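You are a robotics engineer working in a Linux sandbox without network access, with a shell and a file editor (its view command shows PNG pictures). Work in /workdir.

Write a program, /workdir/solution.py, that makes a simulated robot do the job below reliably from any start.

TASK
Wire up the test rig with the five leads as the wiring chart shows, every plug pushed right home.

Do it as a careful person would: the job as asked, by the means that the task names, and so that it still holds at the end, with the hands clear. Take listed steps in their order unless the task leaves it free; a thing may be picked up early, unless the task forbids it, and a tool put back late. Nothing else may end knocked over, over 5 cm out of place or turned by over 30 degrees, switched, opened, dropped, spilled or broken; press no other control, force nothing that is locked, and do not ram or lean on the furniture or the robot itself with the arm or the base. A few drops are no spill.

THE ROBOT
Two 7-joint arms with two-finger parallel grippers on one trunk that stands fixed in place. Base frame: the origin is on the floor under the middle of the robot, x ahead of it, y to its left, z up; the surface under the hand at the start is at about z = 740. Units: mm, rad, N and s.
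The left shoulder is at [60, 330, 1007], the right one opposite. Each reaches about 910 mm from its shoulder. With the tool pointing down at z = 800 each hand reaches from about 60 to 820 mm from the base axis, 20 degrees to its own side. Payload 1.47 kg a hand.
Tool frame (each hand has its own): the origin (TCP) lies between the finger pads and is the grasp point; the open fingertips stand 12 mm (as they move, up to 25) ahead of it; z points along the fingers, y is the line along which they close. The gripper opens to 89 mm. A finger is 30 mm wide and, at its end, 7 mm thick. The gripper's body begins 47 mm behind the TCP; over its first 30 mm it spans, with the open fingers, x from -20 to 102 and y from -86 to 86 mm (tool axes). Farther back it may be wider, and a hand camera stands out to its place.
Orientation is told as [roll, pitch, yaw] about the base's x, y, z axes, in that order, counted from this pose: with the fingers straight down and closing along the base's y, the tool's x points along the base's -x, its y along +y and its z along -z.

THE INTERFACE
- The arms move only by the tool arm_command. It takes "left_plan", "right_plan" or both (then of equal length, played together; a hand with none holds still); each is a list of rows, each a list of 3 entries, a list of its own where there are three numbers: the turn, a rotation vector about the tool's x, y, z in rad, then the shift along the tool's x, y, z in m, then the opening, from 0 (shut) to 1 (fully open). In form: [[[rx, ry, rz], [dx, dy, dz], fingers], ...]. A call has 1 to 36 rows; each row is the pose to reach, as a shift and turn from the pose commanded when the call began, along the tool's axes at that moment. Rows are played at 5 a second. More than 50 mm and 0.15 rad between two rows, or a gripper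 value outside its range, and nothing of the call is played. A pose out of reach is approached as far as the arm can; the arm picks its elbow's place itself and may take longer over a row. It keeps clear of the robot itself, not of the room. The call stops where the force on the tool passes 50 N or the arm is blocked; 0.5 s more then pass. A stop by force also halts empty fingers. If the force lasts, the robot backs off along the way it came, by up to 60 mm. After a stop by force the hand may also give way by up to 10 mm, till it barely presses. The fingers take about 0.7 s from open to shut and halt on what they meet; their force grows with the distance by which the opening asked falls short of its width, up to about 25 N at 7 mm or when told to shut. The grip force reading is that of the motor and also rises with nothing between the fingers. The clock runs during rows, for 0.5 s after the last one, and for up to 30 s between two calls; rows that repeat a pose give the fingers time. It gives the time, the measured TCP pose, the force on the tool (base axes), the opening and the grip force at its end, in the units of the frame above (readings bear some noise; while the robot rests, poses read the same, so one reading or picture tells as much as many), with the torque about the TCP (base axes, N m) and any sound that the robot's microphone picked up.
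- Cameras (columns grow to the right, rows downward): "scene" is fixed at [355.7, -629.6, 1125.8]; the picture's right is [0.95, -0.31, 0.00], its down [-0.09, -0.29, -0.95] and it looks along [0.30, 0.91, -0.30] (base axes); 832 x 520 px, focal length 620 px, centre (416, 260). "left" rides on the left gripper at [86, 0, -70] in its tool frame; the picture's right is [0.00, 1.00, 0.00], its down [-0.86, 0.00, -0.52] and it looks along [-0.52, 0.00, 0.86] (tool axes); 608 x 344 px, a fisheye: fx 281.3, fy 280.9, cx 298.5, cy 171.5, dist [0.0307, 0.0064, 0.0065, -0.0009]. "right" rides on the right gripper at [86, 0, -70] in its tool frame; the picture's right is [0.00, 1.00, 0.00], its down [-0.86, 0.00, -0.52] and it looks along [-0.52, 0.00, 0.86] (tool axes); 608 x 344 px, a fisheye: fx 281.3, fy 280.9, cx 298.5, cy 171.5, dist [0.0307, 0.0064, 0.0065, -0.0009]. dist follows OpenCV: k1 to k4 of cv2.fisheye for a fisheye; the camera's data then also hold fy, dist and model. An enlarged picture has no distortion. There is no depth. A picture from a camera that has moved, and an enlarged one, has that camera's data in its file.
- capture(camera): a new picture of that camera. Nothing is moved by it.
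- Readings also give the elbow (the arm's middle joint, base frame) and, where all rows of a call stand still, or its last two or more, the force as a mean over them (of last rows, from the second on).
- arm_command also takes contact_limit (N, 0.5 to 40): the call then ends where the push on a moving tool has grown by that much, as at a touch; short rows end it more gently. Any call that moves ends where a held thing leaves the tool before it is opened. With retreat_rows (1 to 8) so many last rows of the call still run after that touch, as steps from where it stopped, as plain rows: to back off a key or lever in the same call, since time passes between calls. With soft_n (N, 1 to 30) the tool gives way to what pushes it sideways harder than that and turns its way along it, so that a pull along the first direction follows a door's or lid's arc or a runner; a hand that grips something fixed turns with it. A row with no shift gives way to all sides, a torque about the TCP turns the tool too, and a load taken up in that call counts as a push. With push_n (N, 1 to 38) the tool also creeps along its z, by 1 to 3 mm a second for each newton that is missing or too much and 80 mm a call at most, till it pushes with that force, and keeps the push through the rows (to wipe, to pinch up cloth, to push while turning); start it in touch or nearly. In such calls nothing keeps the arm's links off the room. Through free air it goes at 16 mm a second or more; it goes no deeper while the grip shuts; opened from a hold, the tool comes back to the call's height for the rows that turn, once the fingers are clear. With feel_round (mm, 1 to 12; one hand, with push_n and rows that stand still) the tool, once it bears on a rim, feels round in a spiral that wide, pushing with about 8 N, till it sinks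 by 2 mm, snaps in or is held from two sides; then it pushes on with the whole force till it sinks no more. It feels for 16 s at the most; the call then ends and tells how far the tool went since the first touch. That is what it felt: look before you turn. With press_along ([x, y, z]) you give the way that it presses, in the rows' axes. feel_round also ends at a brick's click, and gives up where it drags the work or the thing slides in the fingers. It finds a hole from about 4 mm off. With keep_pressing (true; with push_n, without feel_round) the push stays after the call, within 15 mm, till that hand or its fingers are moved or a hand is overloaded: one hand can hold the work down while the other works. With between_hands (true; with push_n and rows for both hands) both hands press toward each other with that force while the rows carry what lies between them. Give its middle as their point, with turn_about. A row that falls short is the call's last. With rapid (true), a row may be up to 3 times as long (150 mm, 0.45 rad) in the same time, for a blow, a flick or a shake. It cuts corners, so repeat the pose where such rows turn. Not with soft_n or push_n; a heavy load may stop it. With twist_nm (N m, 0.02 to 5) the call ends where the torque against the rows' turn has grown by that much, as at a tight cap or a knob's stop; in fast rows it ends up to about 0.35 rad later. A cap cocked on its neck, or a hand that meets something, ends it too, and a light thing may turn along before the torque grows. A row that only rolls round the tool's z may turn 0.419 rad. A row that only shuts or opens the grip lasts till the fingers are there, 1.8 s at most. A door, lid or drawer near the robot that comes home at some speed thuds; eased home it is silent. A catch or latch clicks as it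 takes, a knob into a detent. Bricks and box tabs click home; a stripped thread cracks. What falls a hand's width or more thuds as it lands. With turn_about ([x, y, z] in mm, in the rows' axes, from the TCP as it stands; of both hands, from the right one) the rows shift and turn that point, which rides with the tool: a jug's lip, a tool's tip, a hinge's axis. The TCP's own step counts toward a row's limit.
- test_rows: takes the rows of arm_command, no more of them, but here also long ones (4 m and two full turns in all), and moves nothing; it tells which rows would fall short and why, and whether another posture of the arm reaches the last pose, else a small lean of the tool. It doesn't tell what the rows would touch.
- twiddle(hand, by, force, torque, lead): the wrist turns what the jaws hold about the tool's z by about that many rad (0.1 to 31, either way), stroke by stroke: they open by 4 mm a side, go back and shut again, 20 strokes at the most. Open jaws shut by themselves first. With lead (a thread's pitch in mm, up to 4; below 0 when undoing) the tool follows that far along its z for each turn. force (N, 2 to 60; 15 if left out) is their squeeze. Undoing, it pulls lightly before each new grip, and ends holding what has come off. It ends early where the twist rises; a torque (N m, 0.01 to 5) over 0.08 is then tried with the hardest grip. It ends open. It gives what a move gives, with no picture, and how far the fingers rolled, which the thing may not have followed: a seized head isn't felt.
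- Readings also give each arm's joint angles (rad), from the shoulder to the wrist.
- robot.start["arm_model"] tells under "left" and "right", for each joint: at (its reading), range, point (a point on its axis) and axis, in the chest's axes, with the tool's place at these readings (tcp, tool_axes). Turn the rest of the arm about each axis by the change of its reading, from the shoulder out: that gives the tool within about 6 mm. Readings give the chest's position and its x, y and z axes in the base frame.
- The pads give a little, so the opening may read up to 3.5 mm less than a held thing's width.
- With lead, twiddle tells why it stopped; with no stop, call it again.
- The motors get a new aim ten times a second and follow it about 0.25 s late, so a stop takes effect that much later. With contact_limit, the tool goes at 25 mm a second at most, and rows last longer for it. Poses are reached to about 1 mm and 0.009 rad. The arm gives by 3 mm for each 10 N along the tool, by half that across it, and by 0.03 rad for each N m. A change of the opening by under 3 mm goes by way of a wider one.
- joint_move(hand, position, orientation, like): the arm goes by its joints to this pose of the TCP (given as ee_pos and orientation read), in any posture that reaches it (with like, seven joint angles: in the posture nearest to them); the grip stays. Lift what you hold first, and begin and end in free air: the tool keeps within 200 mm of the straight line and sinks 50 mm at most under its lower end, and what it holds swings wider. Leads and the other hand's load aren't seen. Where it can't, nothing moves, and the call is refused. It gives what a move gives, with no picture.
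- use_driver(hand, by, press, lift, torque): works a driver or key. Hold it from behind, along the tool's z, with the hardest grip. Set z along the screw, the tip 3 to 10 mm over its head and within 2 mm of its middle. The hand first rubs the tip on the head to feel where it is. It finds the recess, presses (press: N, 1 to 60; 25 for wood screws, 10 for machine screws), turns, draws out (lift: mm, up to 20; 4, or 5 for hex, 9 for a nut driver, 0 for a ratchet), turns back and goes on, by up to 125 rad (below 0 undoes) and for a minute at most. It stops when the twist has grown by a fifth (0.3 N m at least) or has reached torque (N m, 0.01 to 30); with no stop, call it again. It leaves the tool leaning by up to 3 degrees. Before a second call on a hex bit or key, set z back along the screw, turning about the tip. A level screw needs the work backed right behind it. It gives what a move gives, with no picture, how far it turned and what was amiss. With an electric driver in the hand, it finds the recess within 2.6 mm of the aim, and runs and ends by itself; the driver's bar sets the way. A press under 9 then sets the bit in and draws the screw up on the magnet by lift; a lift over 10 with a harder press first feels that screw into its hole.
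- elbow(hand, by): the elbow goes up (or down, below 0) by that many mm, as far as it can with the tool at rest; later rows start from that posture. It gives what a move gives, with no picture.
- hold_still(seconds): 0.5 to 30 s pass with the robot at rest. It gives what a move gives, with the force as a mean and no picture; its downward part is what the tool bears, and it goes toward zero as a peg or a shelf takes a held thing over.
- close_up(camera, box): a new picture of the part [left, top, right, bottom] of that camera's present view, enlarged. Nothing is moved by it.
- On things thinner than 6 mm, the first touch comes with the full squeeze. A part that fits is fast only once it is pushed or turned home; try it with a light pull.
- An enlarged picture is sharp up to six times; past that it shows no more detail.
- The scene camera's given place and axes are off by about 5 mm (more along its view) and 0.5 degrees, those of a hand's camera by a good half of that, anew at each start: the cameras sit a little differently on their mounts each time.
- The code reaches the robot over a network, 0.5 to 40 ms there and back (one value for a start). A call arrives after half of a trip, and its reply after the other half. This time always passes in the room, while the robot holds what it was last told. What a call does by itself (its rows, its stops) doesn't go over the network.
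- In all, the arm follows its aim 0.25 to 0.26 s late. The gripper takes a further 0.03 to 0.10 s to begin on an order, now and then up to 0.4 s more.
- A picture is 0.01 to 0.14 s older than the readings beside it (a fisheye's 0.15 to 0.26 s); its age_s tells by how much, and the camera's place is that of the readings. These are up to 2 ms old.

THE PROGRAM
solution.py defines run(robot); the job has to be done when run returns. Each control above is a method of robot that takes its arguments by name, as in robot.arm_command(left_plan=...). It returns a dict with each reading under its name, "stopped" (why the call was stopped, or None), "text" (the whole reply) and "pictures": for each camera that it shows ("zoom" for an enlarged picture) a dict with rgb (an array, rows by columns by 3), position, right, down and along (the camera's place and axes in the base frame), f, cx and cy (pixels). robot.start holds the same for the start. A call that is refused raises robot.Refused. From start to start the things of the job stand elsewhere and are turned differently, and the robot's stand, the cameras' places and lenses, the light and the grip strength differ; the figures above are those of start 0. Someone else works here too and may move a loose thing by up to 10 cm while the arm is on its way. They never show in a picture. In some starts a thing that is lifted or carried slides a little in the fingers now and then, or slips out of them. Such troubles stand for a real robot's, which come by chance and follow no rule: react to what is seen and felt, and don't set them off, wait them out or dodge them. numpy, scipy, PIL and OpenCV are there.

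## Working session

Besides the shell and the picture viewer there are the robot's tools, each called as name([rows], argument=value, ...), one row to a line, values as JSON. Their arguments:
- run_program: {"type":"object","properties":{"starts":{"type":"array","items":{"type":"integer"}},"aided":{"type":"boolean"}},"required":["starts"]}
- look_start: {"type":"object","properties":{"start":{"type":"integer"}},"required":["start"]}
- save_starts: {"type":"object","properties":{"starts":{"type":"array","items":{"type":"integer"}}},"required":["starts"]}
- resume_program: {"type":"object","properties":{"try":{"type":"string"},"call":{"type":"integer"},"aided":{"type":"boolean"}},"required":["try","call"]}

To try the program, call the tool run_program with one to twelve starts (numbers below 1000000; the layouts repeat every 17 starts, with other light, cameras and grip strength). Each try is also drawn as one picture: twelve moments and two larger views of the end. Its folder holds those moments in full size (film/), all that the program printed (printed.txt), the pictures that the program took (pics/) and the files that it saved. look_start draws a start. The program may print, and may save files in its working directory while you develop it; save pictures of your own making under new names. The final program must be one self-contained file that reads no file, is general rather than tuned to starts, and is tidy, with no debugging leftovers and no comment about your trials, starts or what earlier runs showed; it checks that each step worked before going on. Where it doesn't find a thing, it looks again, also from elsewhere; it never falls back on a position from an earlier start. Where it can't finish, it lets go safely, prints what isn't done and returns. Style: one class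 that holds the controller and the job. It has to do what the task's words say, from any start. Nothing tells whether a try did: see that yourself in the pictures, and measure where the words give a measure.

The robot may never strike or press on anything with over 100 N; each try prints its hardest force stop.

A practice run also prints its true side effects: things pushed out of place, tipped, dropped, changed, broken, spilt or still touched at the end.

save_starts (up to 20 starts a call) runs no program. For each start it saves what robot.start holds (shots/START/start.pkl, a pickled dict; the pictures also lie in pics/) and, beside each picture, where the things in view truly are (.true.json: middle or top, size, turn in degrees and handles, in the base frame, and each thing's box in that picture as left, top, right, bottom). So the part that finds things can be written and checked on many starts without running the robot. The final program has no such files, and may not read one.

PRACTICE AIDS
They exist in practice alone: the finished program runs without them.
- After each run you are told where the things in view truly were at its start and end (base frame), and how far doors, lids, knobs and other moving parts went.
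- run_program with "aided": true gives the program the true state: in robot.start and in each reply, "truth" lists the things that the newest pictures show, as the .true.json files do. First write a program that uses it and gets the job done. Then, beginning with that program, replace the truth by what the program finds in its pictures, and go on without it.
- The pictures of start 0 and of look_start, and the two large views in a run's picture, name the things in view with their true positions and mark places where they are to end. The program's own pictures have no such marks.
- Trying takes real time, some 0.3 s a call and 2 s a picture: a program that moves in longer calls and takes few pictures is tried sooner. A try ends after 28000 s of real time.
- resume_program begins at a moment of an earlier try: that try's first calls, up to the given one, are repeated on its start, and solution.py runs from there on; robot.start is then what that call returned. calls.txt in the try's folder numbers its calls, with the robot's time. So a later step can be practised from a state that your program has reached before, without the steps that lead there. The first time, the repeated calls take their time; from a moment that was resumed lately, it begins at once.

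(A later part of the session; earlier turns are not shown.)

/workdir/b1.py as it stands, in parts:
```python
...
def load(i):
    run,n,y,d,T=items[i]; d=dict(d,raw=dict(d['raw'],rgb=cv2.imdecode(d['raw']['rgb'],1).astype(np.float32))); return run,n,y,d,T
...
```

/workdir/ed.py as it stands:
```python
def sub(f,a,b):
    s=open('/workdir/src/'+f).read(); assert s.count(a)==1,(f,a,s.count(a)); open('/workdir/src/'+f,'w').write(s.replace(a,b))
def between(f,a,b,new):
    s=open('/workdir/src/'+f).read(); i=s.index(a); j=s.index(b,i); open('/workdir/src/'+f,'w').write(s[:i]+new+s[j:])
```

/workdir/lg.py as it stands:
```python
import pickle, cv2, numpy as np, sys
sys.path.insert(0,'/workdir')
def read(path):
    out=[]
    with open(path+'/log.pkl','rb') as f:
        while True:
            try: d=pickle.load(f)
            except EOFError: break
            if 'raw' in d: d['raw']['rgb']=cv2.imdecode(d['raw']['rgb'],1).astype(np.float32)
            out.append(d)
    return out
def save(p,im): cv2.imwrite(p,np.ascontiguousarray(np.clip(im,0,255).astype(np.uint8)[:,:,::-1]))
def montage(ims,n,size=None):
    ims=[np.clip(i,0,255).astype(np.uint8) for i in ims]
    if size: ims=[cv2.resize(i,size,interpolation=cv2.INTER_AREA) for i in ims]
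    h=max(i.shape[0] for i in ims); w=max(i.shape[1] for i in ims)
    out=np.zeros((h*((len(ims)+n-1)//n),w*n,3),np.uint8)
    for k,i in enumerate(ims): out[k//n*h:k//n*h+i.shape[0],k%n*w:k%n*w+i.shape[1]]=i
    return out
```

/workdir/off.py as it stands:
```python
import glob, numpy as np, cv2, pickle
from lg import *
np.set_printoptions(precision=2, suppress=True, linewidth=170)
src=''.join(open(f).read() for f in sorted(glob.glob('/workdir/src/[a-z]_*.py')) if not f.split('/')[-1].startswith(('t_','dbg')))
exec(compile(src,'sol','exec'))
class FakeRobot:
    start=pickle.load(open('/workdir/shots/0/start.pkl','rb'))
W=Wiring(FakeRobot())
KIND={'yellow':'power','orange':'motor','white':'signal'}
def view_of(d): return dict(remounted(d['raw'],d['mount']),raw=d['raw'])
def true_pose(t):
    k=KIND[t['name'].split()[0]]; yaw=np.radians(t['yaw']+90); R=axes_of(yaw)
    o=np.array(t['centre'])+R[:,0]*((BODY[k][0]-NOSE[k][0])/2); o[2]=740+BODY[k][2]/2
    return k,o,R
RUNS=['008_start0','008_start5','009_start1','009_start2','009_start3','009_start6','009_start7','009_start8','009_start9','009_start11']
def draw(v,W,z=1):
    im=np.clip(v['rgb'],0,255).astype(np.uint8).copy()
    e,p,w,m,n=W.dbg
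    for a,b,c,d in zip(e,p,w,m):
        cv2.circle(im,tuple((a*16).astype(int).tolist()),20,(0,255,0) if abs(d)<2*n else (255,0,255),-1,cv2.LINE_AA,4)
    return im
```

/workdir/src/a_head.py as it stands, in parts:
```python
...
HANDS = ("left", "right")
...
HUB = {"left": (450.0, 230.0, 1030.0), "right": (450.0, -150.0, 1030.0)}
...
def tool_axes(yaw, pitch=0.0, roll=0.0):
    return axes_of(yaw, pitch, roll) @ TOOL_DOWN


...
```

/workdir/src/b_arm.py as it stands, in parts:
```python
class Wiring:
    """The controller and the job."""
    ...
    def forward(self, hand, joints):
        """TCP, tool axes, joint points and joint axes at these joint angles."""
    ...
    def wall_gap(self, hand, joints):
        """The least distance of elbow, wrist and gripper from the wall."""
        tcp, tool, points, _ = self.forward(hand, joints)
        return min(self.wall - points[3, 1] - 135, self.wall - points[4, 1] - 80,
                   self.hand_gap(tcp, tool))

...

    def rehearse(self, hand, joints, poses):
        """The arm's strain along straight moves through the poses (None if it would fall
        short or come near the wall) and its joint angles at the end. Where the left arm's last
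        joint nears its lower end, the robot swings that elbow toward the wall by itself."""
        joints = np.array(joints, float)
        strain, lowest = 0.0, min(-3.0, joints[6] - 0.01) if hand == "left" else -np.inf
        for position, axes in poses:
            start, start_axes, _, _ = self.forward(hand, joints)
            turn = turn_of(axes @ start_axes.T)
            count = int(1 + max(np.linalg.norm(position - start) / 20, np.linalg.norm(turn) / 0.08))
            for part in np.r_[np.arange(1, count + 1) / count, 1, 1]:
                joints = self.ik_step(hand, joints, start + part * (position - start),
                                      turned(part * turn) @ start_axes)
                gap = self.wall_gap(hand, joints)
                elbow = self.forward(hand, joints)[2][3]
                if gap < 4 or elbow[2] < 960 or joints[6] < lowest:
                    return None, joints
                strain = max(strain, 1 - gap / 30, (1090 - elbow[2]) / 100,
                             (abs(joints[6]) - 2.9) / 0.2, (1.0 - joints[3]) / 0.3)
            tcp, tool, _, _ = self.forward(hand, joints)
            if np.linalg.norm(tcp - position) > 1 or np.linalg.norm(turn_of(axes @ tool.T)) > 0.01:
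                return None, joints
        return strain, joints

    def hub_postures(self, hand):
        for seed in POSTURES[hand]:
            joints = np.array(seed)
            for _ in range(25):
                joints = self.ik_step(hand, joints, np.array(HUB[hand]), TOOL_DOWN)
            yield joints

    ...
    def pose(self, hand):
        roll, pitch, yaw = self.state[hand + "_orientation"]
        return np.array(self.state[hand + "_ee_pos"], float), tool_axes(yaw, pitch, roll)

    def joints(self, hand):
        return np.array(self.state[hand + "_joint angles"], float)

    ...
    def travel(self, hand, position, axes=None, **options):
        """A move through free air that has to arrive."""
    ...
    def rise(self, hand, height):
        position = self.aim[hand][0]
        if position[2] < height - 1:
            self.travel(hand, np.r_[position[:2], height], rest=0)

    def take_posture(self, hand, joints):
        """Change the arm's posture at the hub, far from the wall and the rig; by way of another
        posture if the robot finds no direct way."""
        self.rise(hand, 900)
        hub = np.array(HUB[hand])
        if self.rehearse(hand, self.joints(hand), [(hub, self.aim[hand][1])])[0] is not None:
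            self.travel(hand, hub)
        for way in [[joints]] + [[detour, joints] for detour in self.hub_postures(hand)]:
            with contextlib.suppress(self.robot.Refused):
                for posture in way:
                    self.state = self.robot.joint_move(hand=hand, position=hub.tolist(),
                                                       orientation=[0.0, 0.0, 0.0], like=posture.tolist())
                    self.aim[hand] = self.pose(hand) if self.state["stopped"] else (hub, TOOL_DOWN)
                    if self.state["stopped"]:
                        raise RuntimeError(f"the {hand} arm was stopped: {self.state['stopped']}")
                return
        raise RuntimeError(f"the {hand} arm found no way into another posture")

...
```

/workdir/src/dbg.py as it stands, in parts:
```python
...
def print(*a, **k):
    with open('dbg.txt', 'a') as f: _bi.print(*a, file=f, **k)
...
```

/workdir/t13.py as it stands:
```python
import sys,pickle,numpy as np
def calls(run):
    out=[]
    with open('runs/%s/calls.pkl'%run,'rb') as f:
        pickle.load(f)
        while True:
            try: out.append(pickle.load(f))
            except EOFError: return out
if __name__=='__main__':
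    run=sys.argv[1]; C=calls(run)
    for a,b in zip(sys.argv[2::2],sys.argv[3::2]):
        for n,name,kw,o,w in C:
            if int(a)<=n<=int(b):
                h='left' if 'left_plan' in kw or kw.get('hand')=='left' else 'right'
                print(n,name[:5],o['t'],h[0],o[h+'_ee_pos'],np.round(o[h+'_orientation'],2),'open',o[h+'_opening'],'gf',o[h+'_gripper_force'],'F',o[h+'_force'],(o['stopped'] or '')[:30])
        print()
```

View /workdir/runs/028_start300/film.png

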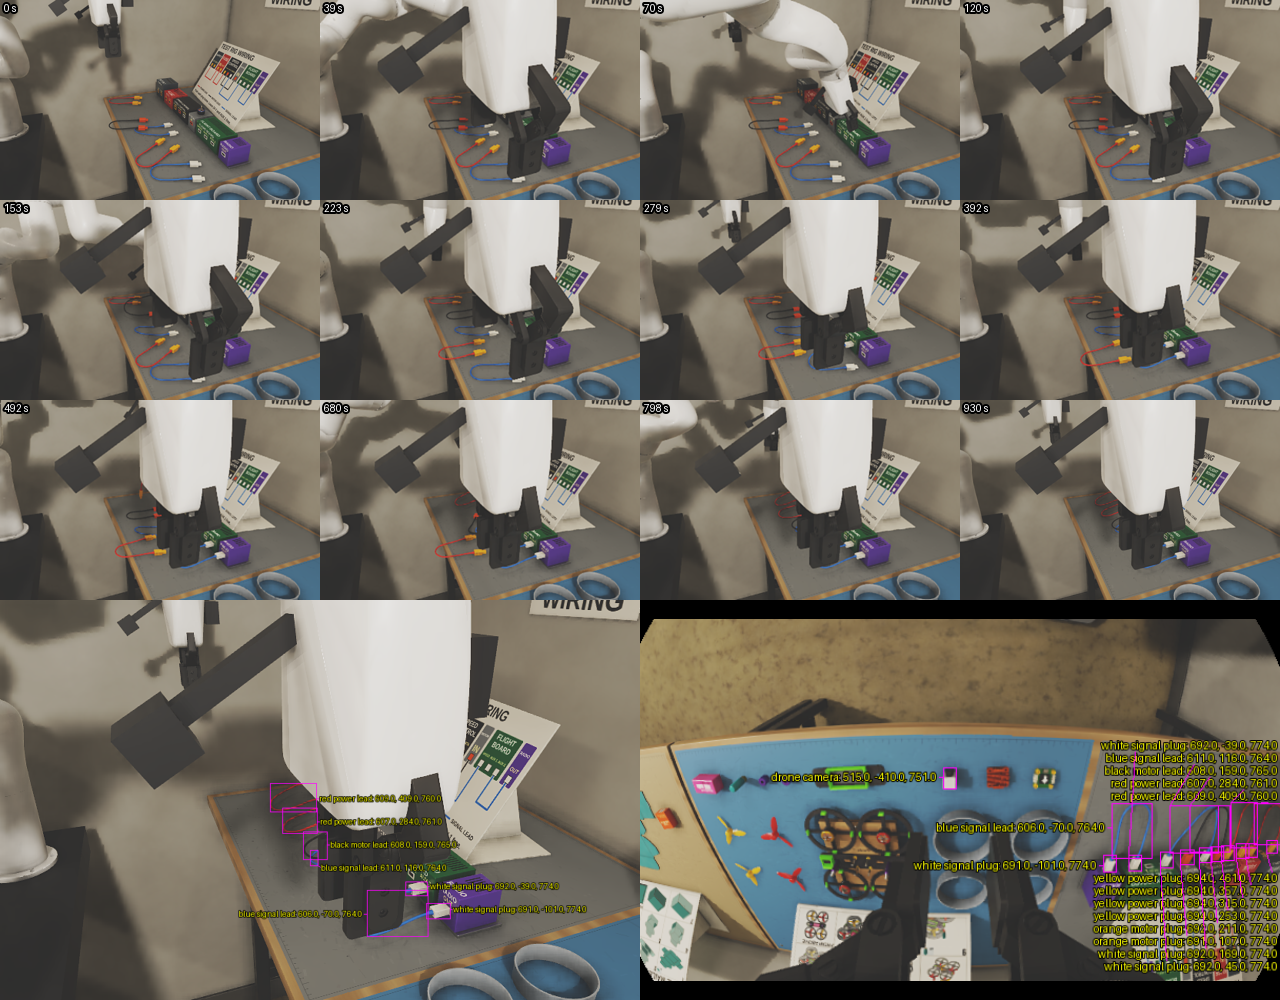

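```bash
cd /workdir; cat > t17.py <<'E'
from off import *
import glob
S={}
for f in glob.glob('shots/*/start.pkl'): S[int(f.split('/')[1])]=pickle.load(open(f,'rb'))
for f in glob.glob('runs/02[5-9]*/calls.pkl')+glob.glob('runs/03*/calls.pkl'): S[int(f.split('start')[1].split('/')[0])]=pickle.load(open(f,'rb'))
class R: pass
def make(s):
    r=R(); r.start=s; return Wiring(r)
if __name__=='__main__':
  for n,s in sorted(S.items()):
    w=make(s); out=[]
    for h in HANDS:
        ok=w.rehearse(h,w.joints(h),[(np.array(HUB[h]),w.aim[h][1])])
        out.append(ok[0])
    if None in out: print(n,n%17,s['left_ee_pos'],s['left_joint angles'],'gap',round(w.wall_gap('left',w.joints('left'))),out,s['right_ee_pos'])
  print(len(S)); P=np.array([s['left_ee_pos']+s['right_ee_pos'] for s in S.values()]); print(P.min(0),P.max(0))
  print({tuple(np.round(s['left_orientation'],1)) for s in S.values()})
E
python t17.py
```

```text
0 0 [380.3, 263.9, 1130.0] [0.672, -0.52, -0.325, 2.025, -0.159, 1.613, -2.761] gap -62 [None, 0.0] [460.1, -46.8, 1038.3]
2 2 [377.4, 268.0, 1108.9] [0.309, -0.513, -0.084, 2.112, -0.042, 1.543, -2.904] gap -19 [None, 0.0] [388.7, -48.7, 1101.7]
4 4 [389.5, 250.5, 1051.7] [0.454, -0.487, -0.171, 2.25, -0.082, 1.374, -2.822] gap -33 [None, 0.0] [385.6, -67.3, 1118.5]
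18 1 [371.8, 275.6, 1068.8] [0.363, -0.56, -0.141, 2.255, -0.075, 1.442, -2.889] gap -32 [None, 0.0] [388.2, -51.3, 1089.4]
19 2 [392.3, 245.9, 1065.7] [0.429, -0.469, -0.141, 2.199, -0.065, 1.407, -2.827] gap -27 [None, 0.0] [460.5, -45.3, 1104.9]
21 4 [385.2, 257.1, 1062.2] [0.393, -0.501, -0.131, 2.234, -0.065, 1.407, -2.854] gap -28 [None, 0.0] [451.3, -101.9, 1038.8]
22 5 [425.1, 439.3, 1063.5] [-1.302, -0.52, 0.787, 2.084, 0.363, 1.449, 2.512] gap -30 [None, 0.0] [462.0, 26.8, 1042.2]
25 8 [458.6, 273.3, 1025.4] [0.616, -0.283, -0.422, 2.136, -0.12, 1.265, -2.896] gap -23 [None, 0.0] [454.7, -86.4, 1024.3]
28 11 [380.5, 263.6, 1060.9] [0.653, -0.557, -0.339, 2.25, -0.178, 1.426, -2.752] gap -67 [None, 0.0] [390.4, -30.0, 1045.2]
29 12 [435.4, 470.2, 1066.6] [-1.344, -0.417, 0.803, 2.021, 0.3, 1.424, 2.512] gap -61 [None, 0.0] [462.3, 16.4, 1098.6]
30 13 [394.6, 242.0, 1077.1] [0.499, -0.459, -0.187, 2.157, -0.084, 1.438, -2.8] gap -33 [None, 0.0] [386.1, -66.2, 1099.5]
34 0 [414.5, 308.0, 1024.0] [0.82, -0.531, -0.614, 2.272, -0.305, 1.328, -2.793] gap -87 [None, 0.0] [528.8, -74.5, 1110.6]
36 2 [398.8, 234.8, 1089.2] [0.431, -0.429, -0.122, 2.103, -0.051, 1.464, -2.817] gap -22 [None, 0.0] [388.4, -50.5, 1127.1]
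43 9 [390.0, 249.1, 1111.7] [0.433, -0.459, -0.141, 2.059, -0.063, 1.538, -2.834] gap -27 [None, 0.0] [462.2, -25.4, 1078.3]
46 12 [386.3, 429.3, 1129.9] [-1.075, -0.541, 0.539, 1.984, 0.269, 1.632, 2.557] gap -19 [None, 0.0] [462.6, 14.2, 1024.9]
48 14 [393.2, 466.6, 1129.9] [-1.299, -0.513, 0.648, 1.932, 0.3, 1.628, 2.443] gap -56 [None, 0.0] [391.3, 10.4, 1110.4]
50 16 [365.3, 284.1, 1104.7] [0.361, -0.571, -0.147, 2.159, -0.079, 1.55, -2.902] gap -33 [None, 0.0] [461.5, -34.5, 1125.6]
54 3 [393.8, 321.4, 1080.4] [0.696, -0.576, -0.487, 2.169, -0.258, 1.496, -2.845] gap -81 [None, 0.0] [462.6, 11.3, 1105.4]
111 9 [368.4, 280.1, 1081.5] [0.36, -0.571, -0.143, 2.225, -0.077, 1.482, -2.897] gap -32 [None, 0.0] [521.2, -49.9, 1041.4]
112 10 [461.0, 441.6, 1117.2] [-1.11, -0.272, 0.705, 1.817, 0.176, 1.536, 2.712] gap -32 [None, 0.0] [460.5, -46.1, 1122.9]
114 12 [426.7, 431.3, 1106.1] [-1.011, -0.403, 0.579, 1.963, 0.216, 1.522, 2.662] gap -22 [None, 0.0] [389.1, -44.0, 1053.8]
125 6 [370.6, 277.4, 1076.7] [0.365, -0.562, -0.143, 2.234, -0.077, 1.466, -2.89] gap -32 [None, 0.0] [386.9, -58.4, 1064.0]
204 0 [437.7, 442.0, 1092.0] [-0.695, -0.304, 0.339, 1.972, 0.099, 1.456, 2.759] gap -32 [None, 0.0] [515.1, -9.4, 1027.8]
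214 10 [370.3, 277.5, 1121.7] [0.75, -0.59, -0.389, 2.079, -0.213, 1.616, -2.73] gap -83 [None, 0.0] [462.6, -5.1, 1062.7]
216 12 [429.1, 436.1, 1088.0] [-1.14, -0.435, 0.677, 2.007, 0.267, 1.484, 2.606] gap -26 [None, 0.0] [388.9, -45.8, 1053.7]
300 11 [454.2, 467.9, 1059.4] [-1.098, -0.276, 0.663, 1.997, 0.173, 1.367, 2.653] gap -58 [None, 0.0] [387.4, -59.7, 1111.8]
305 16 [331.2, 208.7, 1129.9] [0.452, -0.581, -0.021, 2.096, -0.012, 1.625, -2.707] gap -37 [None, 0.0] [460.4, -45.0, 1112.9]
310 4 [385.1, 256.6, 1074.5] [0.398, -0.497, -0.134, 2.196, -0.065, 1.44, -2.852] gap -28 [None, 0.0] [503.7, -97.5, 1038.7]
311 5 [444.5, 438.4, 1124.0] [-1.471, -0.478, 0.894, 1.833, 0.368, 1.618, 2.524] gap -28 [None, 0.0] [461.8, -30.4, 1032.4]
94
[ 331.2  208.7 1021.3  380.  -101.9 1022.1] [ 505.7  470.2 1130.1  538.7   26.8 1127.1]
{(np.float64(0.0), np.float64(0.0), np.float64(0.0))}
```

```bash
cd /workdir; python - <<'E'
from ed import *
sub('b_arm.py','''        strain, lowest = 0.0, min(-3.0, joints[6] - 0.01) if hand == "left" else -np.inf
''','''        strain, nearest = 0.0, min(4, self.wall_gap(hand, joints) - 2)
        lowest = min(-3.0, joints[6] - 0.01) if hand == "left" else -np.inf
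''')
sub('b_arm.py','if gap < 4 or','if gap < nearest or')
E
cat > t18.py <<'E'
from t17 import *
for n,s in sorted(S.items()):
    w=make(s); h='left'; j0=w.joints(h)
    st,j=w.rehearse(h,j0,[(np.array(HUB[h]),w.aim[h][1])])
    g0=w.wall_gap(h,j0)
    gaps=[min(w.wall_gap(h,j+t*(q-j)) for t in np.linspace(0,1,21)) for q in w.hub_postures(h)]
    if st is None or min(gaps)<min(g0,4)-3: print(n,st,round(g0),round(w.wall_gap(h,j)),j,np.round(gaps))
w=make(S[300]); w.wall=553; print(w.wall_gap('left',np.array([-0.599, -0.112, 0.162, 1.962, 0.377, 1.429, 2.606])),w.forward('left',np.array([-0.599, -0.112, 0.162, 1.962, 0.377, 1.429, 2.606]))[2])
w.wall=503; Q=list(w.hub_postures('left')); print([[round(min(w.wall_gap(h,j+t*(q-j)) for t in np.linspace(0,1,21))) for q in Q] for j in Q])
E
python t18.py
```

```text
1 0.0 73 180 [-1.64 -1.37  0.95  2.01  1.08  2.02  2.46] [ -91. -133.    9.   29.]
13 0.0 49 180 [-1.12 -0.68  1.05  2.09  0.58  1.45  2.88] [ 4. -9.  9. 28.]
20 0.21066334144681298 7 180 [-1.19 -0.75  1.07  2.08  0.64  1.5   2.83] [  1. -21.   9.  28.]
23 0.0 61 180 [-1.15 -0.71  1.06  2.09  0.61  1.48  2.86] [  3. -14.   9.  28.]
26 0.2503766624960292 5 180 [-1.17 -0.73  1.06  2.08  0.63  1.49  2.84] [  2. -17.   9.  28.]
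27 0.13218584169549485 9 180 [-1.2  -0.77  1.07  2.08  0.66  1.51  2.82] [ -0. -23.   9.  28.]
31 0.0 104 180 [-1.14 -0.71  1.06  2.09  0.6   1.47  2.86] [  3. -13.   9.  28.]
32 0.0218496031808475 14 178 [-1.1  -0.66  1.04  2.09  0.57  1.45  2.9 ] [ 5. -6.  9. 29.]
33 0.0 67 176 [-1.1  -0.66  1.04  2.09  0.56  1.44  2.9 ] [ 6. -5.  9. 28.]
37 0.0 28 180 [-1.12 -0.68  1.05  2.09  0.58  1.46  2.88] [  4. -10.   9.  28.]
38 0.686401122160396 -9 180 [-1.16 -0.73  1.06  2.08  0.62  1.49  2.85] [  2. -16.   9.  28.]
39 0.0 44 180 [-1.18 -0.75  1.07  2.08  0.64  1.5   2.83] [  1. -21.   9.  29.]
40 0.0 47 180 [-1.18 -0.75  1.07  2.08  0.64  1.5   2.83] [  1. -21.   9.  28.]
41 0.0 103 180 [-1.62 -1.35  0.96  2.01  1.07  2.    2.47] [ -86. -129.    9.   28.]
45 0.18686436202996448 31 180 [-1.71 -1.46  0.9   2.    1.14  2.12  2.42] [-112. -152.    9.   28.]
47 0.3641701013468245 2 180 [-1.14 -0.7   1.06  2.09  0.6   1.47  2.86] [  3. -13.   9.  29.]
49 0.03612822476911859 115 174 [-1.09 -0.65  1.04  2.09  0.55  1.44  2.91] [ 6. -4.  9. 28.]
51 0.03468431139938666 63 173 [-1.08 -0.65  1.04  2.09  0.55  1.43  2.91] [ 6. -3.  9. 28.]
52 0.0 58 180 [-1.18 -0.74  1.07  2.08  0.63  1.5   2.84] [  1. -19.   9.  28.]
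57 0.0 109 179 [-1.11 -0.67  1.05  2.09  0.57  1.45  2.89] [ 5. -7.  9. 28.]
72 0.0 48 180 [-1.12 -0.68  1.05  2.09  0.58  1.46  2.88] [ 4. -9.  9. 28.]
110 0.0 86 180 [-1.19 -0.76  1.07  2.08  0.65  1.51  2.82] [  0. -22.   9.  28.]
113 0.0 46 180 [-1.16 -0.73  1.06  2.08  0.62  1.49  2.85] [  2. -17.   9.  28.]
116 0.0 106 180 [-1.14 -0.7   1.05  2.09  0.6   1.47  2.87] [  3. -13.   9.  28.]
200 0.5717490245161134 -5 180 [-1.14 -0.7   1.06  2.09  0.6   1.47  2.86] [  3. -13.   9.  29.]
309 0.3041417378785619 4 180 [-1.17 -0.74  1.06  2.08  0.63  1.49  2.84] [  1. -19.   9.  28.]
315 0.0 129 180 [-1.12 -0.68  1.05  2.09  0.58  1.46  2.88] [  4. -10.   9.  28.]
329 0.0 83 180 [-1.62 -1.35  0.96  2.01  1.07  2.    2.47] [ -85. -128.    9.   28.]
-12.921809538582238 [[  59.97  330.09 1007.1 ]
 [  59.97  330.09 1007.1 ]
 [  32.93  311.63 1298.29]
 [  80.23  333.66 1304.09]
 [ 397.58  482.66 1283.67]
 [ 397.58  482.66 1283.67]
 [ 467.68  482.72 1182.31]]
[[196, 196, 29, 37], [196, 203, 32, 40], [29, 32, 32, 32], [37, 40, 32, 51]]
```

```bash
cd /workdir; python - <<'E'
from t13 import *
import pickle,glob
for r in ['028_start329','025_start1']:
  C=calls(r)
  for n,name,kw,o,w in C:
    if n<=5: print(n,o['t'],name,np.round(kw.get('like',0),2),list(kw)[0],o['left_ee_pos'],o['left_joint angles'],o['left_elbow'])
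# all joint moves: distance from hub before the call, linear gap
from t17 import *
for f in sorted(glob.glob('runs/02[5-8]*')):
    r=f[5:]; C=calls(r); s=pickle.load(open(f+'/calls.pkl','rb')); W=make(s); prev=s; wall=C[-1][4]; W.wall=wall
    for n,name,kw,o,w in C:
        if name=='joint_move':
            h=kw['hand']; a=np.array(prev[h+'_joint angles']); b=np.array(o[h+'_joint angles'])
            g=min(W.wall_gap(h,a+t*(b-a)) for t in np.linspace(0,1,15)); d=np.linalg.norm(np.array(prev[h+'_ee_pos'])-HUB[h])
            if (g<0 or d>20 and n>3) and r!='028_start300': print(r,n,h,round(d),round(g),a,round(o['t']-prev['t'],1),prev[h+'_ee_pos'])
        prev=o
E
```

```text
1 3.0 arm_command 0 right_plan [421.8, 327.6, 1119.6] [-1.761, -1.122, 0.826, 1.881, 0.836, 2.039, 2.279] [146.8, 95.2, 1166.4]
2 5.7 arm_command 0 left_plan [429.3, 180.2, 1098.4] [-1.478, -1.45, 0.731, 2.051, 1.141, 2.004, 2.585] [67.7, 40.6, 1082.8]
4 7.4 arm_command 0 left_plan [448.8, 229.3, 1029.3] [-1.506, -1.532, 0.859, 2.241, 1.229, 1.89, 2.457] [83.2, 37.7, 1051.5]
5 14.2 joint_move [-0.02 -0.27  0.24  2.13  0.07  1.27 -2.95] hand [450.1, 230.4, 1030.1] [-0.045, -0.267, 0.264, 2.126, 0.072, 1.274, -2.957] [29.7, 314.9, 1301.6]
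1 2.8 arm_command 0 right_plan [414.5, 337.0, 1101.4] [-1.772, -1.178, 0.82, 1.958, 0.852, 2.026, 2.224] [149.6, 84.7, 1150.9]
2 5.5 arm_command 0 left_plan [431.6, 180.2, 1099.8] [-1.506, -1.457, 0.724, 2.037, 1.155, 2.028, 2.573] [77.0, 42.3, 1080.4]
4 7.5 arm_command 0 left_plan [449.5, 230.1, 1030.0] [-1.531, -1.545, 0.85, 2.234, 1.239, 1.916, 2.443] [85.5, 36.7, 1049.0]
5 12.6 joint_move [ 1.71  1.09 -2.09  2.04  0.9   1.76  2.61] hand [450.4, 230.3, 1030.1] [1.705, 1.091, -2.096, 2.04, 0.901, 1.761, 2.611] [71.3, 78.9, 1166.6]
025_start1 5 left 1 -107 [-1.53 -1.54  0.85  2.23  1.24  1.92  2.44] 5.1 [449.5, 230.1, 1030.0]
025_start2 14 left 323 128 [ 0.36  0.87 -0.01  0.95 -0.02  1.28 -2.44] 6.4 [713.7, 96.2, 901.1]
025_start4 2 left 67 -11 [ 0.45 -0.49 -0.17  2.25 -0.08  1.37 -2.82] 6.8 [389.6, 250.8, 1051.6]
025_start70 15 left 320 128 [ 0.36  0.85 -0.01  0.99 -0.03  1.26 -2.42] 6.3 [709.0, 93.4, 900.4]
026_start111 2 left 109 -11 [ 0.36 -0.57 -0.14  2.23 -0.08  1.48 -2.9 ] 6.9 [368.4, 280.3, 1081.4]
026_start111 14 left 286 121 [ 0.39  0.65  0.    1.34 -0.04  1.12 -2.39] 6.6 [662.3, 90.9, 898.9]
026_start112 2 left 229 -22 [-1.11 -0.27  0.7   1.81  0.17  1.54  2.71] 4.1 [461.0, 441.8, 1117.2]
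026_start114 2 left 217 -20 [-1.01 -0.4   0.58  1.96  0.22  1.52  2.66] 3.9 [426.7, 431.5, 1106.1]
026_start125 2 left 104 -11 [ 0.36 -0.56 -0.14  2.23 -0.08  1.47 -2.89] 6.9 [370.6, 277.6, 1076.6]
026_start16 15 left 282 117 [ 0.37  0.64  0.02  1.35 -0.05  1.12 -2.38] 6.6 [660.8, 95.4, 900.4]
027_start204 14 left 304 159 [ 0.3   0.77 -0.03  1.13 -0.01  1.2  -2.51] 7.5 [711.0, 143.4, 899.4]
027_start214 2 left 131 -11 [ 0.75 -0.59 -0.39  2.08 -0.21  1.62 -2.73] 6.8 [370.2, 277.7, 1121.7]
027_start216 2 left 215 -25 [-1.14 -0.43  0.68  2.01  0.27  1.48  2.61] 4.2 [429.1, 436.3, 1087.9]
027_start216 14 left 223 142 [ 0.34  0.4  -0.    1.72 -0.04  0.98 -2.44] 6.7 [610.8, 146.8, 899.6]
028_start305 2 left 157 -15 [ 0.45 -0.58 -0.02  2.1  -0.01  1.62 -2.71] 6.7 [331.2, 208.9, 1129.8]
028_start310 2 left 83 -5 [ 0.4  -0.5  -0.13  2.2  -0.07  1.44 -2.85] 6.9 [385.1, 256.9, 1074.4]
028_start311 2 left 229 -59 [-1.47 -0.48  0.89  1.83  0.37  1.62  2.52] 4.5 [444.5, 438.5, 1123.9]
```

```bash
cd /workdir; python - <<'E'
from ed import *
between('b_arm.py','    def take_posture','            with contextlib','''    def take_posture(self, hand, joints):
        """Change the arm's posture at the hub, far from the wall and the rig; by way of another
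        posture if the direct way swings near the wall or the robot refuses it."""
        self.rise(hand, 900)
        hub = np.array(HUB[hand])
        for axes in [self.aim[hand][1], *(tool_axes(yaw) for yaw in (0, -0.4, 0.4, -0.8, 0.8))]:
            if self.rehearse(hand, self.joints(hand), [(hub, axes)])[0] is not None:
                self.travel(hand, hub, axes)
                break
        ways = [[joints]] + [[detour, joints] for detour in self.hub_postures(hand)]
        for way in sorted(ways, key=lambda way: -min(self.swing_gap(hand, [self.joints(hand), *way]), -10)):
''')
sub('b_arm.py','''    def rehearse(self''','''    def swing_gap(self, hand, postures):
        """The least distance from the wall while the joints turn evenly from posture to posture."""
        return min(self.wall_gap(hand, joints) for first, second in zip(postures, postures[1:])
                   for joints in np.linspace(first, second, 15))

    def rehearse(self''')
E
cat > t19.py <<'E'
from t13 import *
from t17 import *
for f in sorted(glob.glob('runs/02[5-8]*')):
    r=f[5:]; C=calls(r); s=pickle.load(open(f+'/calls.pkl','rb')); W=make(s); prev=s
    for n,name,kw,o,w in C:
        if name=='joint_move':
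            h=kw['hand']; d=np.linalg.norm(np.array(prev[h+'_ee_pos'])-HUB[h]); W.wall=w; W.state=prev
            if d>20:
                res=[W.rehearse(h,W.joints(h),[(np.array(HUB[h]),ax)]) for ax in [W.pose(h)[1]]+[tool_axes(y) for y in (0,-0.4,0.4,-0.8,0.8)]]
                i=[x[0] is not None for x in res]; j=res[i.index(True)][1] if True in i else W.joints(h); q=np.array(kw['like'])
                print(r,n,np.array(i)*1,[round(W.swing_gap(h,[j,*way])) for way in [[q]]+[[x,q] for x in W.hub_postures(h)]],round(W.wall_gap(h,j)),w)
        prev=o
E
python t19.py
```

```text
025_start2 2 [1 1 0 1 0 1] [4, 2, 4, 4, 4] 4 480.0
025_start2 14 [0 1 0 1 0 0] [8, 5, 8, 8, 8] 8 480.0
025_start4 2 [1 1 0 1 0 1] [-6, -6, -6, -6, -6] -6 480.0
025_start70 15 [0 1 0 1 0 0] [8, 5, 8, 8, 8] 8 480.0
026_start111 2 [1 1 0 1 0 1] [-1, -1, -1, -1, -1] -1 480.0
026_start111 14 [0 1 0 1 0 0] [5, 5, 8, 6, 8] 8 480.0
026_start112 2 [1 1 1 1 1 1] [9, 11, 9, 9, 17] 134 480.0
026_start114 2 [1 1 1 1 1 1] [10, 12, 10, 9, 17] 126 480.0
026_start125 2 [1 1 0 1 0 1] [-1, -1, -1, -1, -1] -1 480.0
026_start16 15 [0 1 0 1 0 1] [6, 6, 9, 6, 9] 9 480.0
027_start204 2 [1 1 1 1 1 1] [11, 12, 11, 9, 17] 124 480.0
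027_start204 14 [0 1 0 1 0 0] [5, 5, 8, 6, 8] 8 480.0
027_start214 2 [1 1 0 1 0 1] [-32, -32, -32, -32, -32] -32 480.0
027_start216 2 [1 1 1 1 1 1] [8, 10, 8, 9, 17] 151 480.0
027_start216 14 [0 1 0 1 0 1] [5, 5, 8, 6, 8] 8 480.0
028_start300 2 [1 1 1 1 1 1] [10, 12, 10, 9, 17] 129 480.0
028_start300 3 [1 1 1 1 1 1] [8, 8, 10, 6, 14] 57 480.0
028_start300 4 [1 1 1 1 1 1] [10, 9, 10, 9, 17] 55 480.0
028_start300 5 [1 1 1 1 1 1] [9, 9, 10, 6, 14] 54 480.0
028_start300 6 [1 1 1 1 1 1] [8, 9, 8, 9, 17] 42 480.0
028_start300 7 [1 1 1 1 1 1] [10, 10, 8, 6, 14] 39 480.0
028_start300 8 [1 1 1 1 1 1] [8, 10, 8, 9, 17] 39 480.0
028_start300 9 [1 1 1 1 1 1] [10, 10, 5, 6, 14] 36 480.0
028_start305 2 [1 1 0 1 0 1] [-2, -2, -2, -2, -2] -2 480.0
028_start310 2 [1 1 0 1 0 1] [-2, -2, -2, -2, -2] -2 480.0
028_start311 2 [1 1 1 1 1 1] [-26, 0, -26, 9, 17] 180 480.0
```

```bash
cd /workdir; sed -i 's/\*way\]), -10)):/*way]), 0)):/' src/b_arm.py; grep -n 'look\|grip' runs/028_start305/dbg.txt | sed -n 44,62p | cut -c1-150; grep -n -B5 -A3 'passed its limit' runs/028_start305/dbg.txt | cut -c1-200; python t13.py 028_start305 758 770 278 288| cut -c1-170; cat mo.py
```

```text
108:   [look 73 hover call 366 ]
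110:   [look 74 hover call 373 ]
112:   [look 75 hover call 377 ]
114:   [look 76 hover call 381 ]
116:   [look 77 hover call 390 ]
118:   [look 78 hover call 394 ]
122:   [look 82 hover call 409 ]
124:   [look 83 see_grip call 416 ]
125:   grip power [ 4.34 -0.9  -5.11] [-0.47 22.85  0.13] 1.0
128:   [look 84 hover call 429 ]
130:   [look 85 hover call 433 ]
132:   [look 86 hover call 440 ]
134:   [look 87 hover call 444 ]
136:   [look 88 hover call 448 ]
138:   [look 89 hover call 457 ]
140:   [look 90 hover call 461 ]
144:   [look 94 hover call 476 ]
146:   [look 95 see_grip call 483 ]
147:   grip power [ 2.26 -0.56 -4.34] [-1.   23.78 -0.33] 1.0
251-  plan 0.2 MOVE left power [ -78. -157.] -> FUSE OUT None expect [ -54. -207.] 
252-   [look 145 hover call 756 ]
253-   locate 0.72 1.0 6.705530459602414 [-0.    0.23  0.08]
254-   [look 146 see_grip call 763 ]
255-   grip power [ 0.41 -0.61 -2.48] [-0.26 22.42 -0.14] 1.0
256:      > 1437.7 767 arm_command ['stopped in row 4 (left hand): the force on the tool passed its limit at 50 N (the readings']
257-Trouble: the power plug sits badly in the fingers
258-   [look 147 hover call 776 ]
259-   socket 12 V [0.06 0.09 0.08] 1.0
758 arm_c 1425.2 l [565.5, 254.7, 768.5] [ 0.   -0.04 -0.34] open 26.8 gf 0.1 F [0.8, -0.4, 0.1] 
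759 arm_c 1426.6 l [565.5, 254.7, 768.5] [ 0.   -0.04 -0.34] open 17.2 gf 21.6 F [0.0, -0.3, 0.2] 
760 arm_c 1427.9 l [566.1, 256.5, 835.4] [-0.   -0.04 -0.43] open 17.2 gf 21.6 F [0.2, 0.0, 0.2] 
761 arm_c 1429.2 l [594.2, 265.0, 835.1] [-0.   -0.04 -0.  ] open 16.9 gf 22.0 F [0.3, -0.5, -0.4] 
762 arm_c 1431.5 l [592.2, 265.0, 792.5] [-0.   -0.04  0.  ] open 16.9 gf 22.1 F [1.0, 0.1, -0.6] 
764 arm_c 1433.5 l [567.4, 264.1, 791.8] [-0.   -0.04  0.  ] open 16.9 gf 21.7 F [-0.1, 0.3, -1.1] 
765 arm_c 1434.8 l [582.9, 265.0, 832.4] [ 0.   -0.26  0.  ] open 16.9 gf 21.9 F [-1.1, -0.3, -0.6] 
766 arm_c 1435.9 l [582.9, 265.6, 791.7] [ 0.   -0.26  0.  ] open 16.9 gf 21.8 F [-0.5, 0.7, 0.4] 
767 arm_c 1437.7 l [582.7, 266.4, 768.2] [ 0.   -0.26  0.  ] open 16.9 gf 22.0 F [-0.6, 0.0, 1.6] stopped in row 4 (left hand): 
768 arm_c 1439.5 l [582.6, 266.3, 768.1] [ 0.   -0.26  0.  ] open 27.4 gf 0.1 F [-0.1, 0.0, 0.0] 
769 arm_c 1440.6 l [582.7, 266.0, 840.1] [ 0.   -0.26  0.  ] open 27.4 gf 0.0 F [0.1, 0.0, 0.6] 
770 arm_c 1441.6 l [583.0, 265.5, 900.3] [ 0.   -0.26  0.  ] open 27.4 gf 0.1 F [-0.6, -0.9, -0.3] 

278 arm_c 557.3 l [612.6, 247.7, 768.9] [ 0.   -0.04 -0.42] open 17.3 gf 22.0 F [0.0, 0.0, 0.2] 
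279 arm_c 558.5 l [595.5, 249.9, 768.9] [ 0.   -0.04 -0.55] open 17.3 gf 21.6 F [0.4, -0.1, 0.1] 
280 arm_c 559.6 l [595.3, 250.3, 835.3] [ 0.   -0.04 -0.55] open 17.3 gf 21.8 F [-0.3, -0.3, 0.5] 
281 arm_c 561.1 l [595.1, 264.3, 835.5] [ 0.   -0.04  0.  ] open 16.8 gf 21.6 F [-0.7, -0.5, -0.4] 
282 arm_c 563.5 l [592.0, 263.9, 793.4] [ 0.   -0.04 -0.  ] open 16.8 gf 22.0 F [0.4, -0.1, -0.6] 
284 arm_c 565.2 l [583.6, 264.0, 832.8] [ 0.   -0.26 -0.  ] open 16.8 gf 22.2 F [-0.4, 0.4, -1.0] 
285 arm_c 566.3 l [584.1, 264.9, 793.1] [ 0.   -0.26 -0.  ] open 16.8 gf 21.7 F [-0.4, -0.7, -0.2] 
286 arm_c 568.3 l [584.5, 264.2, 768.4] [ 0.   -0.26 -0.  ] open 16.8 gf 21.5 F [-0.6, -0.9, 1.2] stopped in row 4 (left hand): 
287 arm_c 569.6 l [584.5, 264.2, 768.4] [ 0.   -0.26 -0.  ] open 27.1 gf 0.1 F [-0.2, -0.7, -1.1] 
288 arm_c 570.8 l [584.4, 264.8, 840.0] [ 0.   -0.26 -0.  ] open 27.1 gf 0.1 F [-0.9, 0.4, 0.6] 

"""mo.py RUN t1 t2 ... : rectified survey mosaics at the given times; or lN for look N"""
import sys
from off import *
def mosaic_rgb(log,t,z=5,s=1.0):
    last={}
    for d in log:
        if 'survey' in d['tag'] and d['t']<=t+0.01:
            y=W.to_rig(d['rig'],d['raw']['tcp'])[1]; last[min(SURVEY_Y,key=lambda s:abs(s-y))/50]=d
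    g=W.bench_grid(z); out=np.zeros(g.shape,np.float32); best=np.full(g.shape[:2],1e9)
    for y,d in last.items():
        v=view_of(d); p=project(v,W.from_rig(d['rig'],g)); im=sample(v['rgb'],p); ok=inside(v,p)
        c=np.where(ok,np.abs(g[...,1]-y*50),2e9); m=c<best; out[m]=im[m]; best[m]=c[m]
    out=out[::-1,::-1][:300]*min(1.6,130/np.median(out[120:330,150:700]))
    out=np.clip(out,0,255).astype(np.uint8).copy()
    for y in range(-700,101,100): cv2.putText(out,str(y),(MAP_Y[1]-y-12,296),0,0.35,(255,255,255))
    for x in range(-250,0,50): cv2.putText(out,str(x),(0,MAP_X[1]-x+4),0,0.35,(255,255,255))
    cv2.putText(out,'t%d'%t,(740,20),0,0.6,(255,255,255))
    return out[:,:780] if s==1 else cv2.resize(out[:,:780],None,fx=s,fy=s,interpolation=cv2.INTER_AREA)
if __name__=='__main__':
    ims=[];run=None
    for a in sys.argv[1:]:
        if '_start' in a: log=read('runs/'+a)
        elif a[0]=='l':
            im=log[int(a[1:])]['raw']['rgb']; ims.append(cv2.resize(im*min(1.6,130/np.median(im)),(390,390),interpolation=cv2.INTER_AREA))
        else: ims.append(mosaic_rgb(log,float(a)))
    save('tmp/mo.png',montage(ims,2 if ims[0].shape[1]>500 else 4))
```

```bash
cd /workdir; grep -n 'locate' -B1 runs/028_start305/dbg.txt | grep look | head -12 | tr '\n' ' '; python mo.py 028_start305 l82 l83 l145 l146; cp tmp/mo.png tmp/mo1.png; python mo.py 028_start305 537 1414; grep -h 'locate\|badly' runs/02[5-8]*/dbg.txt | grep -v 305 | cut -c1-100 | tail -40
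```

```text
78-   [look 58 hover call 275 ] 100-   [look 70 hover call 342 ] 122-   [look 82 hover call 409 ] 144-   [look 94 hover call 476 ] 252-   [look 145 hover call 756 ] 314-   [look 176 hover call 924 ] 340-   [look 190 hover call 1000 ] 366-   [look 204 hover call 1074 ] 392-   [look 218 hover call 1149 ] 418-   [look 232 hover call 1223 ]    locate 0.77 1.0 6.939091907354623 [ 0.    0.22 -0.03]
Trouble: the signal plug sits badly in the fingers
Trouble: the power plug sits badly in the fingers
Trouble: the power plug sits badly in the fingers
   locate 0.65 0.67 6.754944541320242 [-0.01 -0.05 -0.08]
   locate 0.68 0.96 6.190039866637562 [-0.02  0.22 -0.08]
Trouble: the signal plug sits badly in the fingers
Trouble: the signal plug sits badly in the fingers
Trouble: the signal plug sits badly in the fingers
Trouble: the signal plug sits badly in the fingers
Trouble: the signal plug sits badly in the fingers
Trouble: the signal plug sits badly in the fingers
Trouble: the signal plug sits badly in the fingers
Trouble: the signal plug sits badly in the fingers
Trouble: the signal plug sits badly in the fingers
Trouble: the signal plug sits badly in the fingers
Trouble: the motor plug sits badly in the fingers
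Trouble: the power plug sits badly in the fingers
Trouble: the signal plug sits badly in the fingers
   locate 0.72 0.99 6.991891177649222 [-0.03  0.23  0.13]
Trouble: the power plug sits badly in the fingers
   locate 0.57 1.0 7.7819808711716405 [-0.11  0.25 -0.06]
Trouble: the power plug sits badly in the fingers
   locate 0.55 0.99 7.99586630440831 [-0.13  0.26 -0.06]
Trouble: the power plug sits badly in the fingers
   locate 0.57 0.97 7.737657032448624 [-0.12  0.25 -0.06]
Trouble: the power plug sits badly in the fingers
   locate 0.72 1.0 6.705530459602414 [-0.    0.23  0.08]
Trouble: the power plug sits badly in the fingers
   locate 0.64 1.0 7.169906854387932 [-0.    0.22  0.01]
Trouble: the power plug sits badly in the fingers
   locate 0.59 0.98 7.072535118551514 [-0.11  0.24 -0.05]
Trouble: the power plug sits badly in the fingers
   locate 0.58 0.99 7.60322190552904 [-0.11  0.25 -0.05]
Trouble: the power plug sits badly in the fingers
   locate 0.49 0.96 7.000666419367349 [-0.12  0.25 -0.06]
Trouble: the power plug sits badly in the fingers
   locate 0.57 0.98 7.6544616560984196 [-0.1   0.25 -0.06]
Trouble: the power plug sits badly in the fingers
Trouble: the power plug sits badly in the fingers
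```

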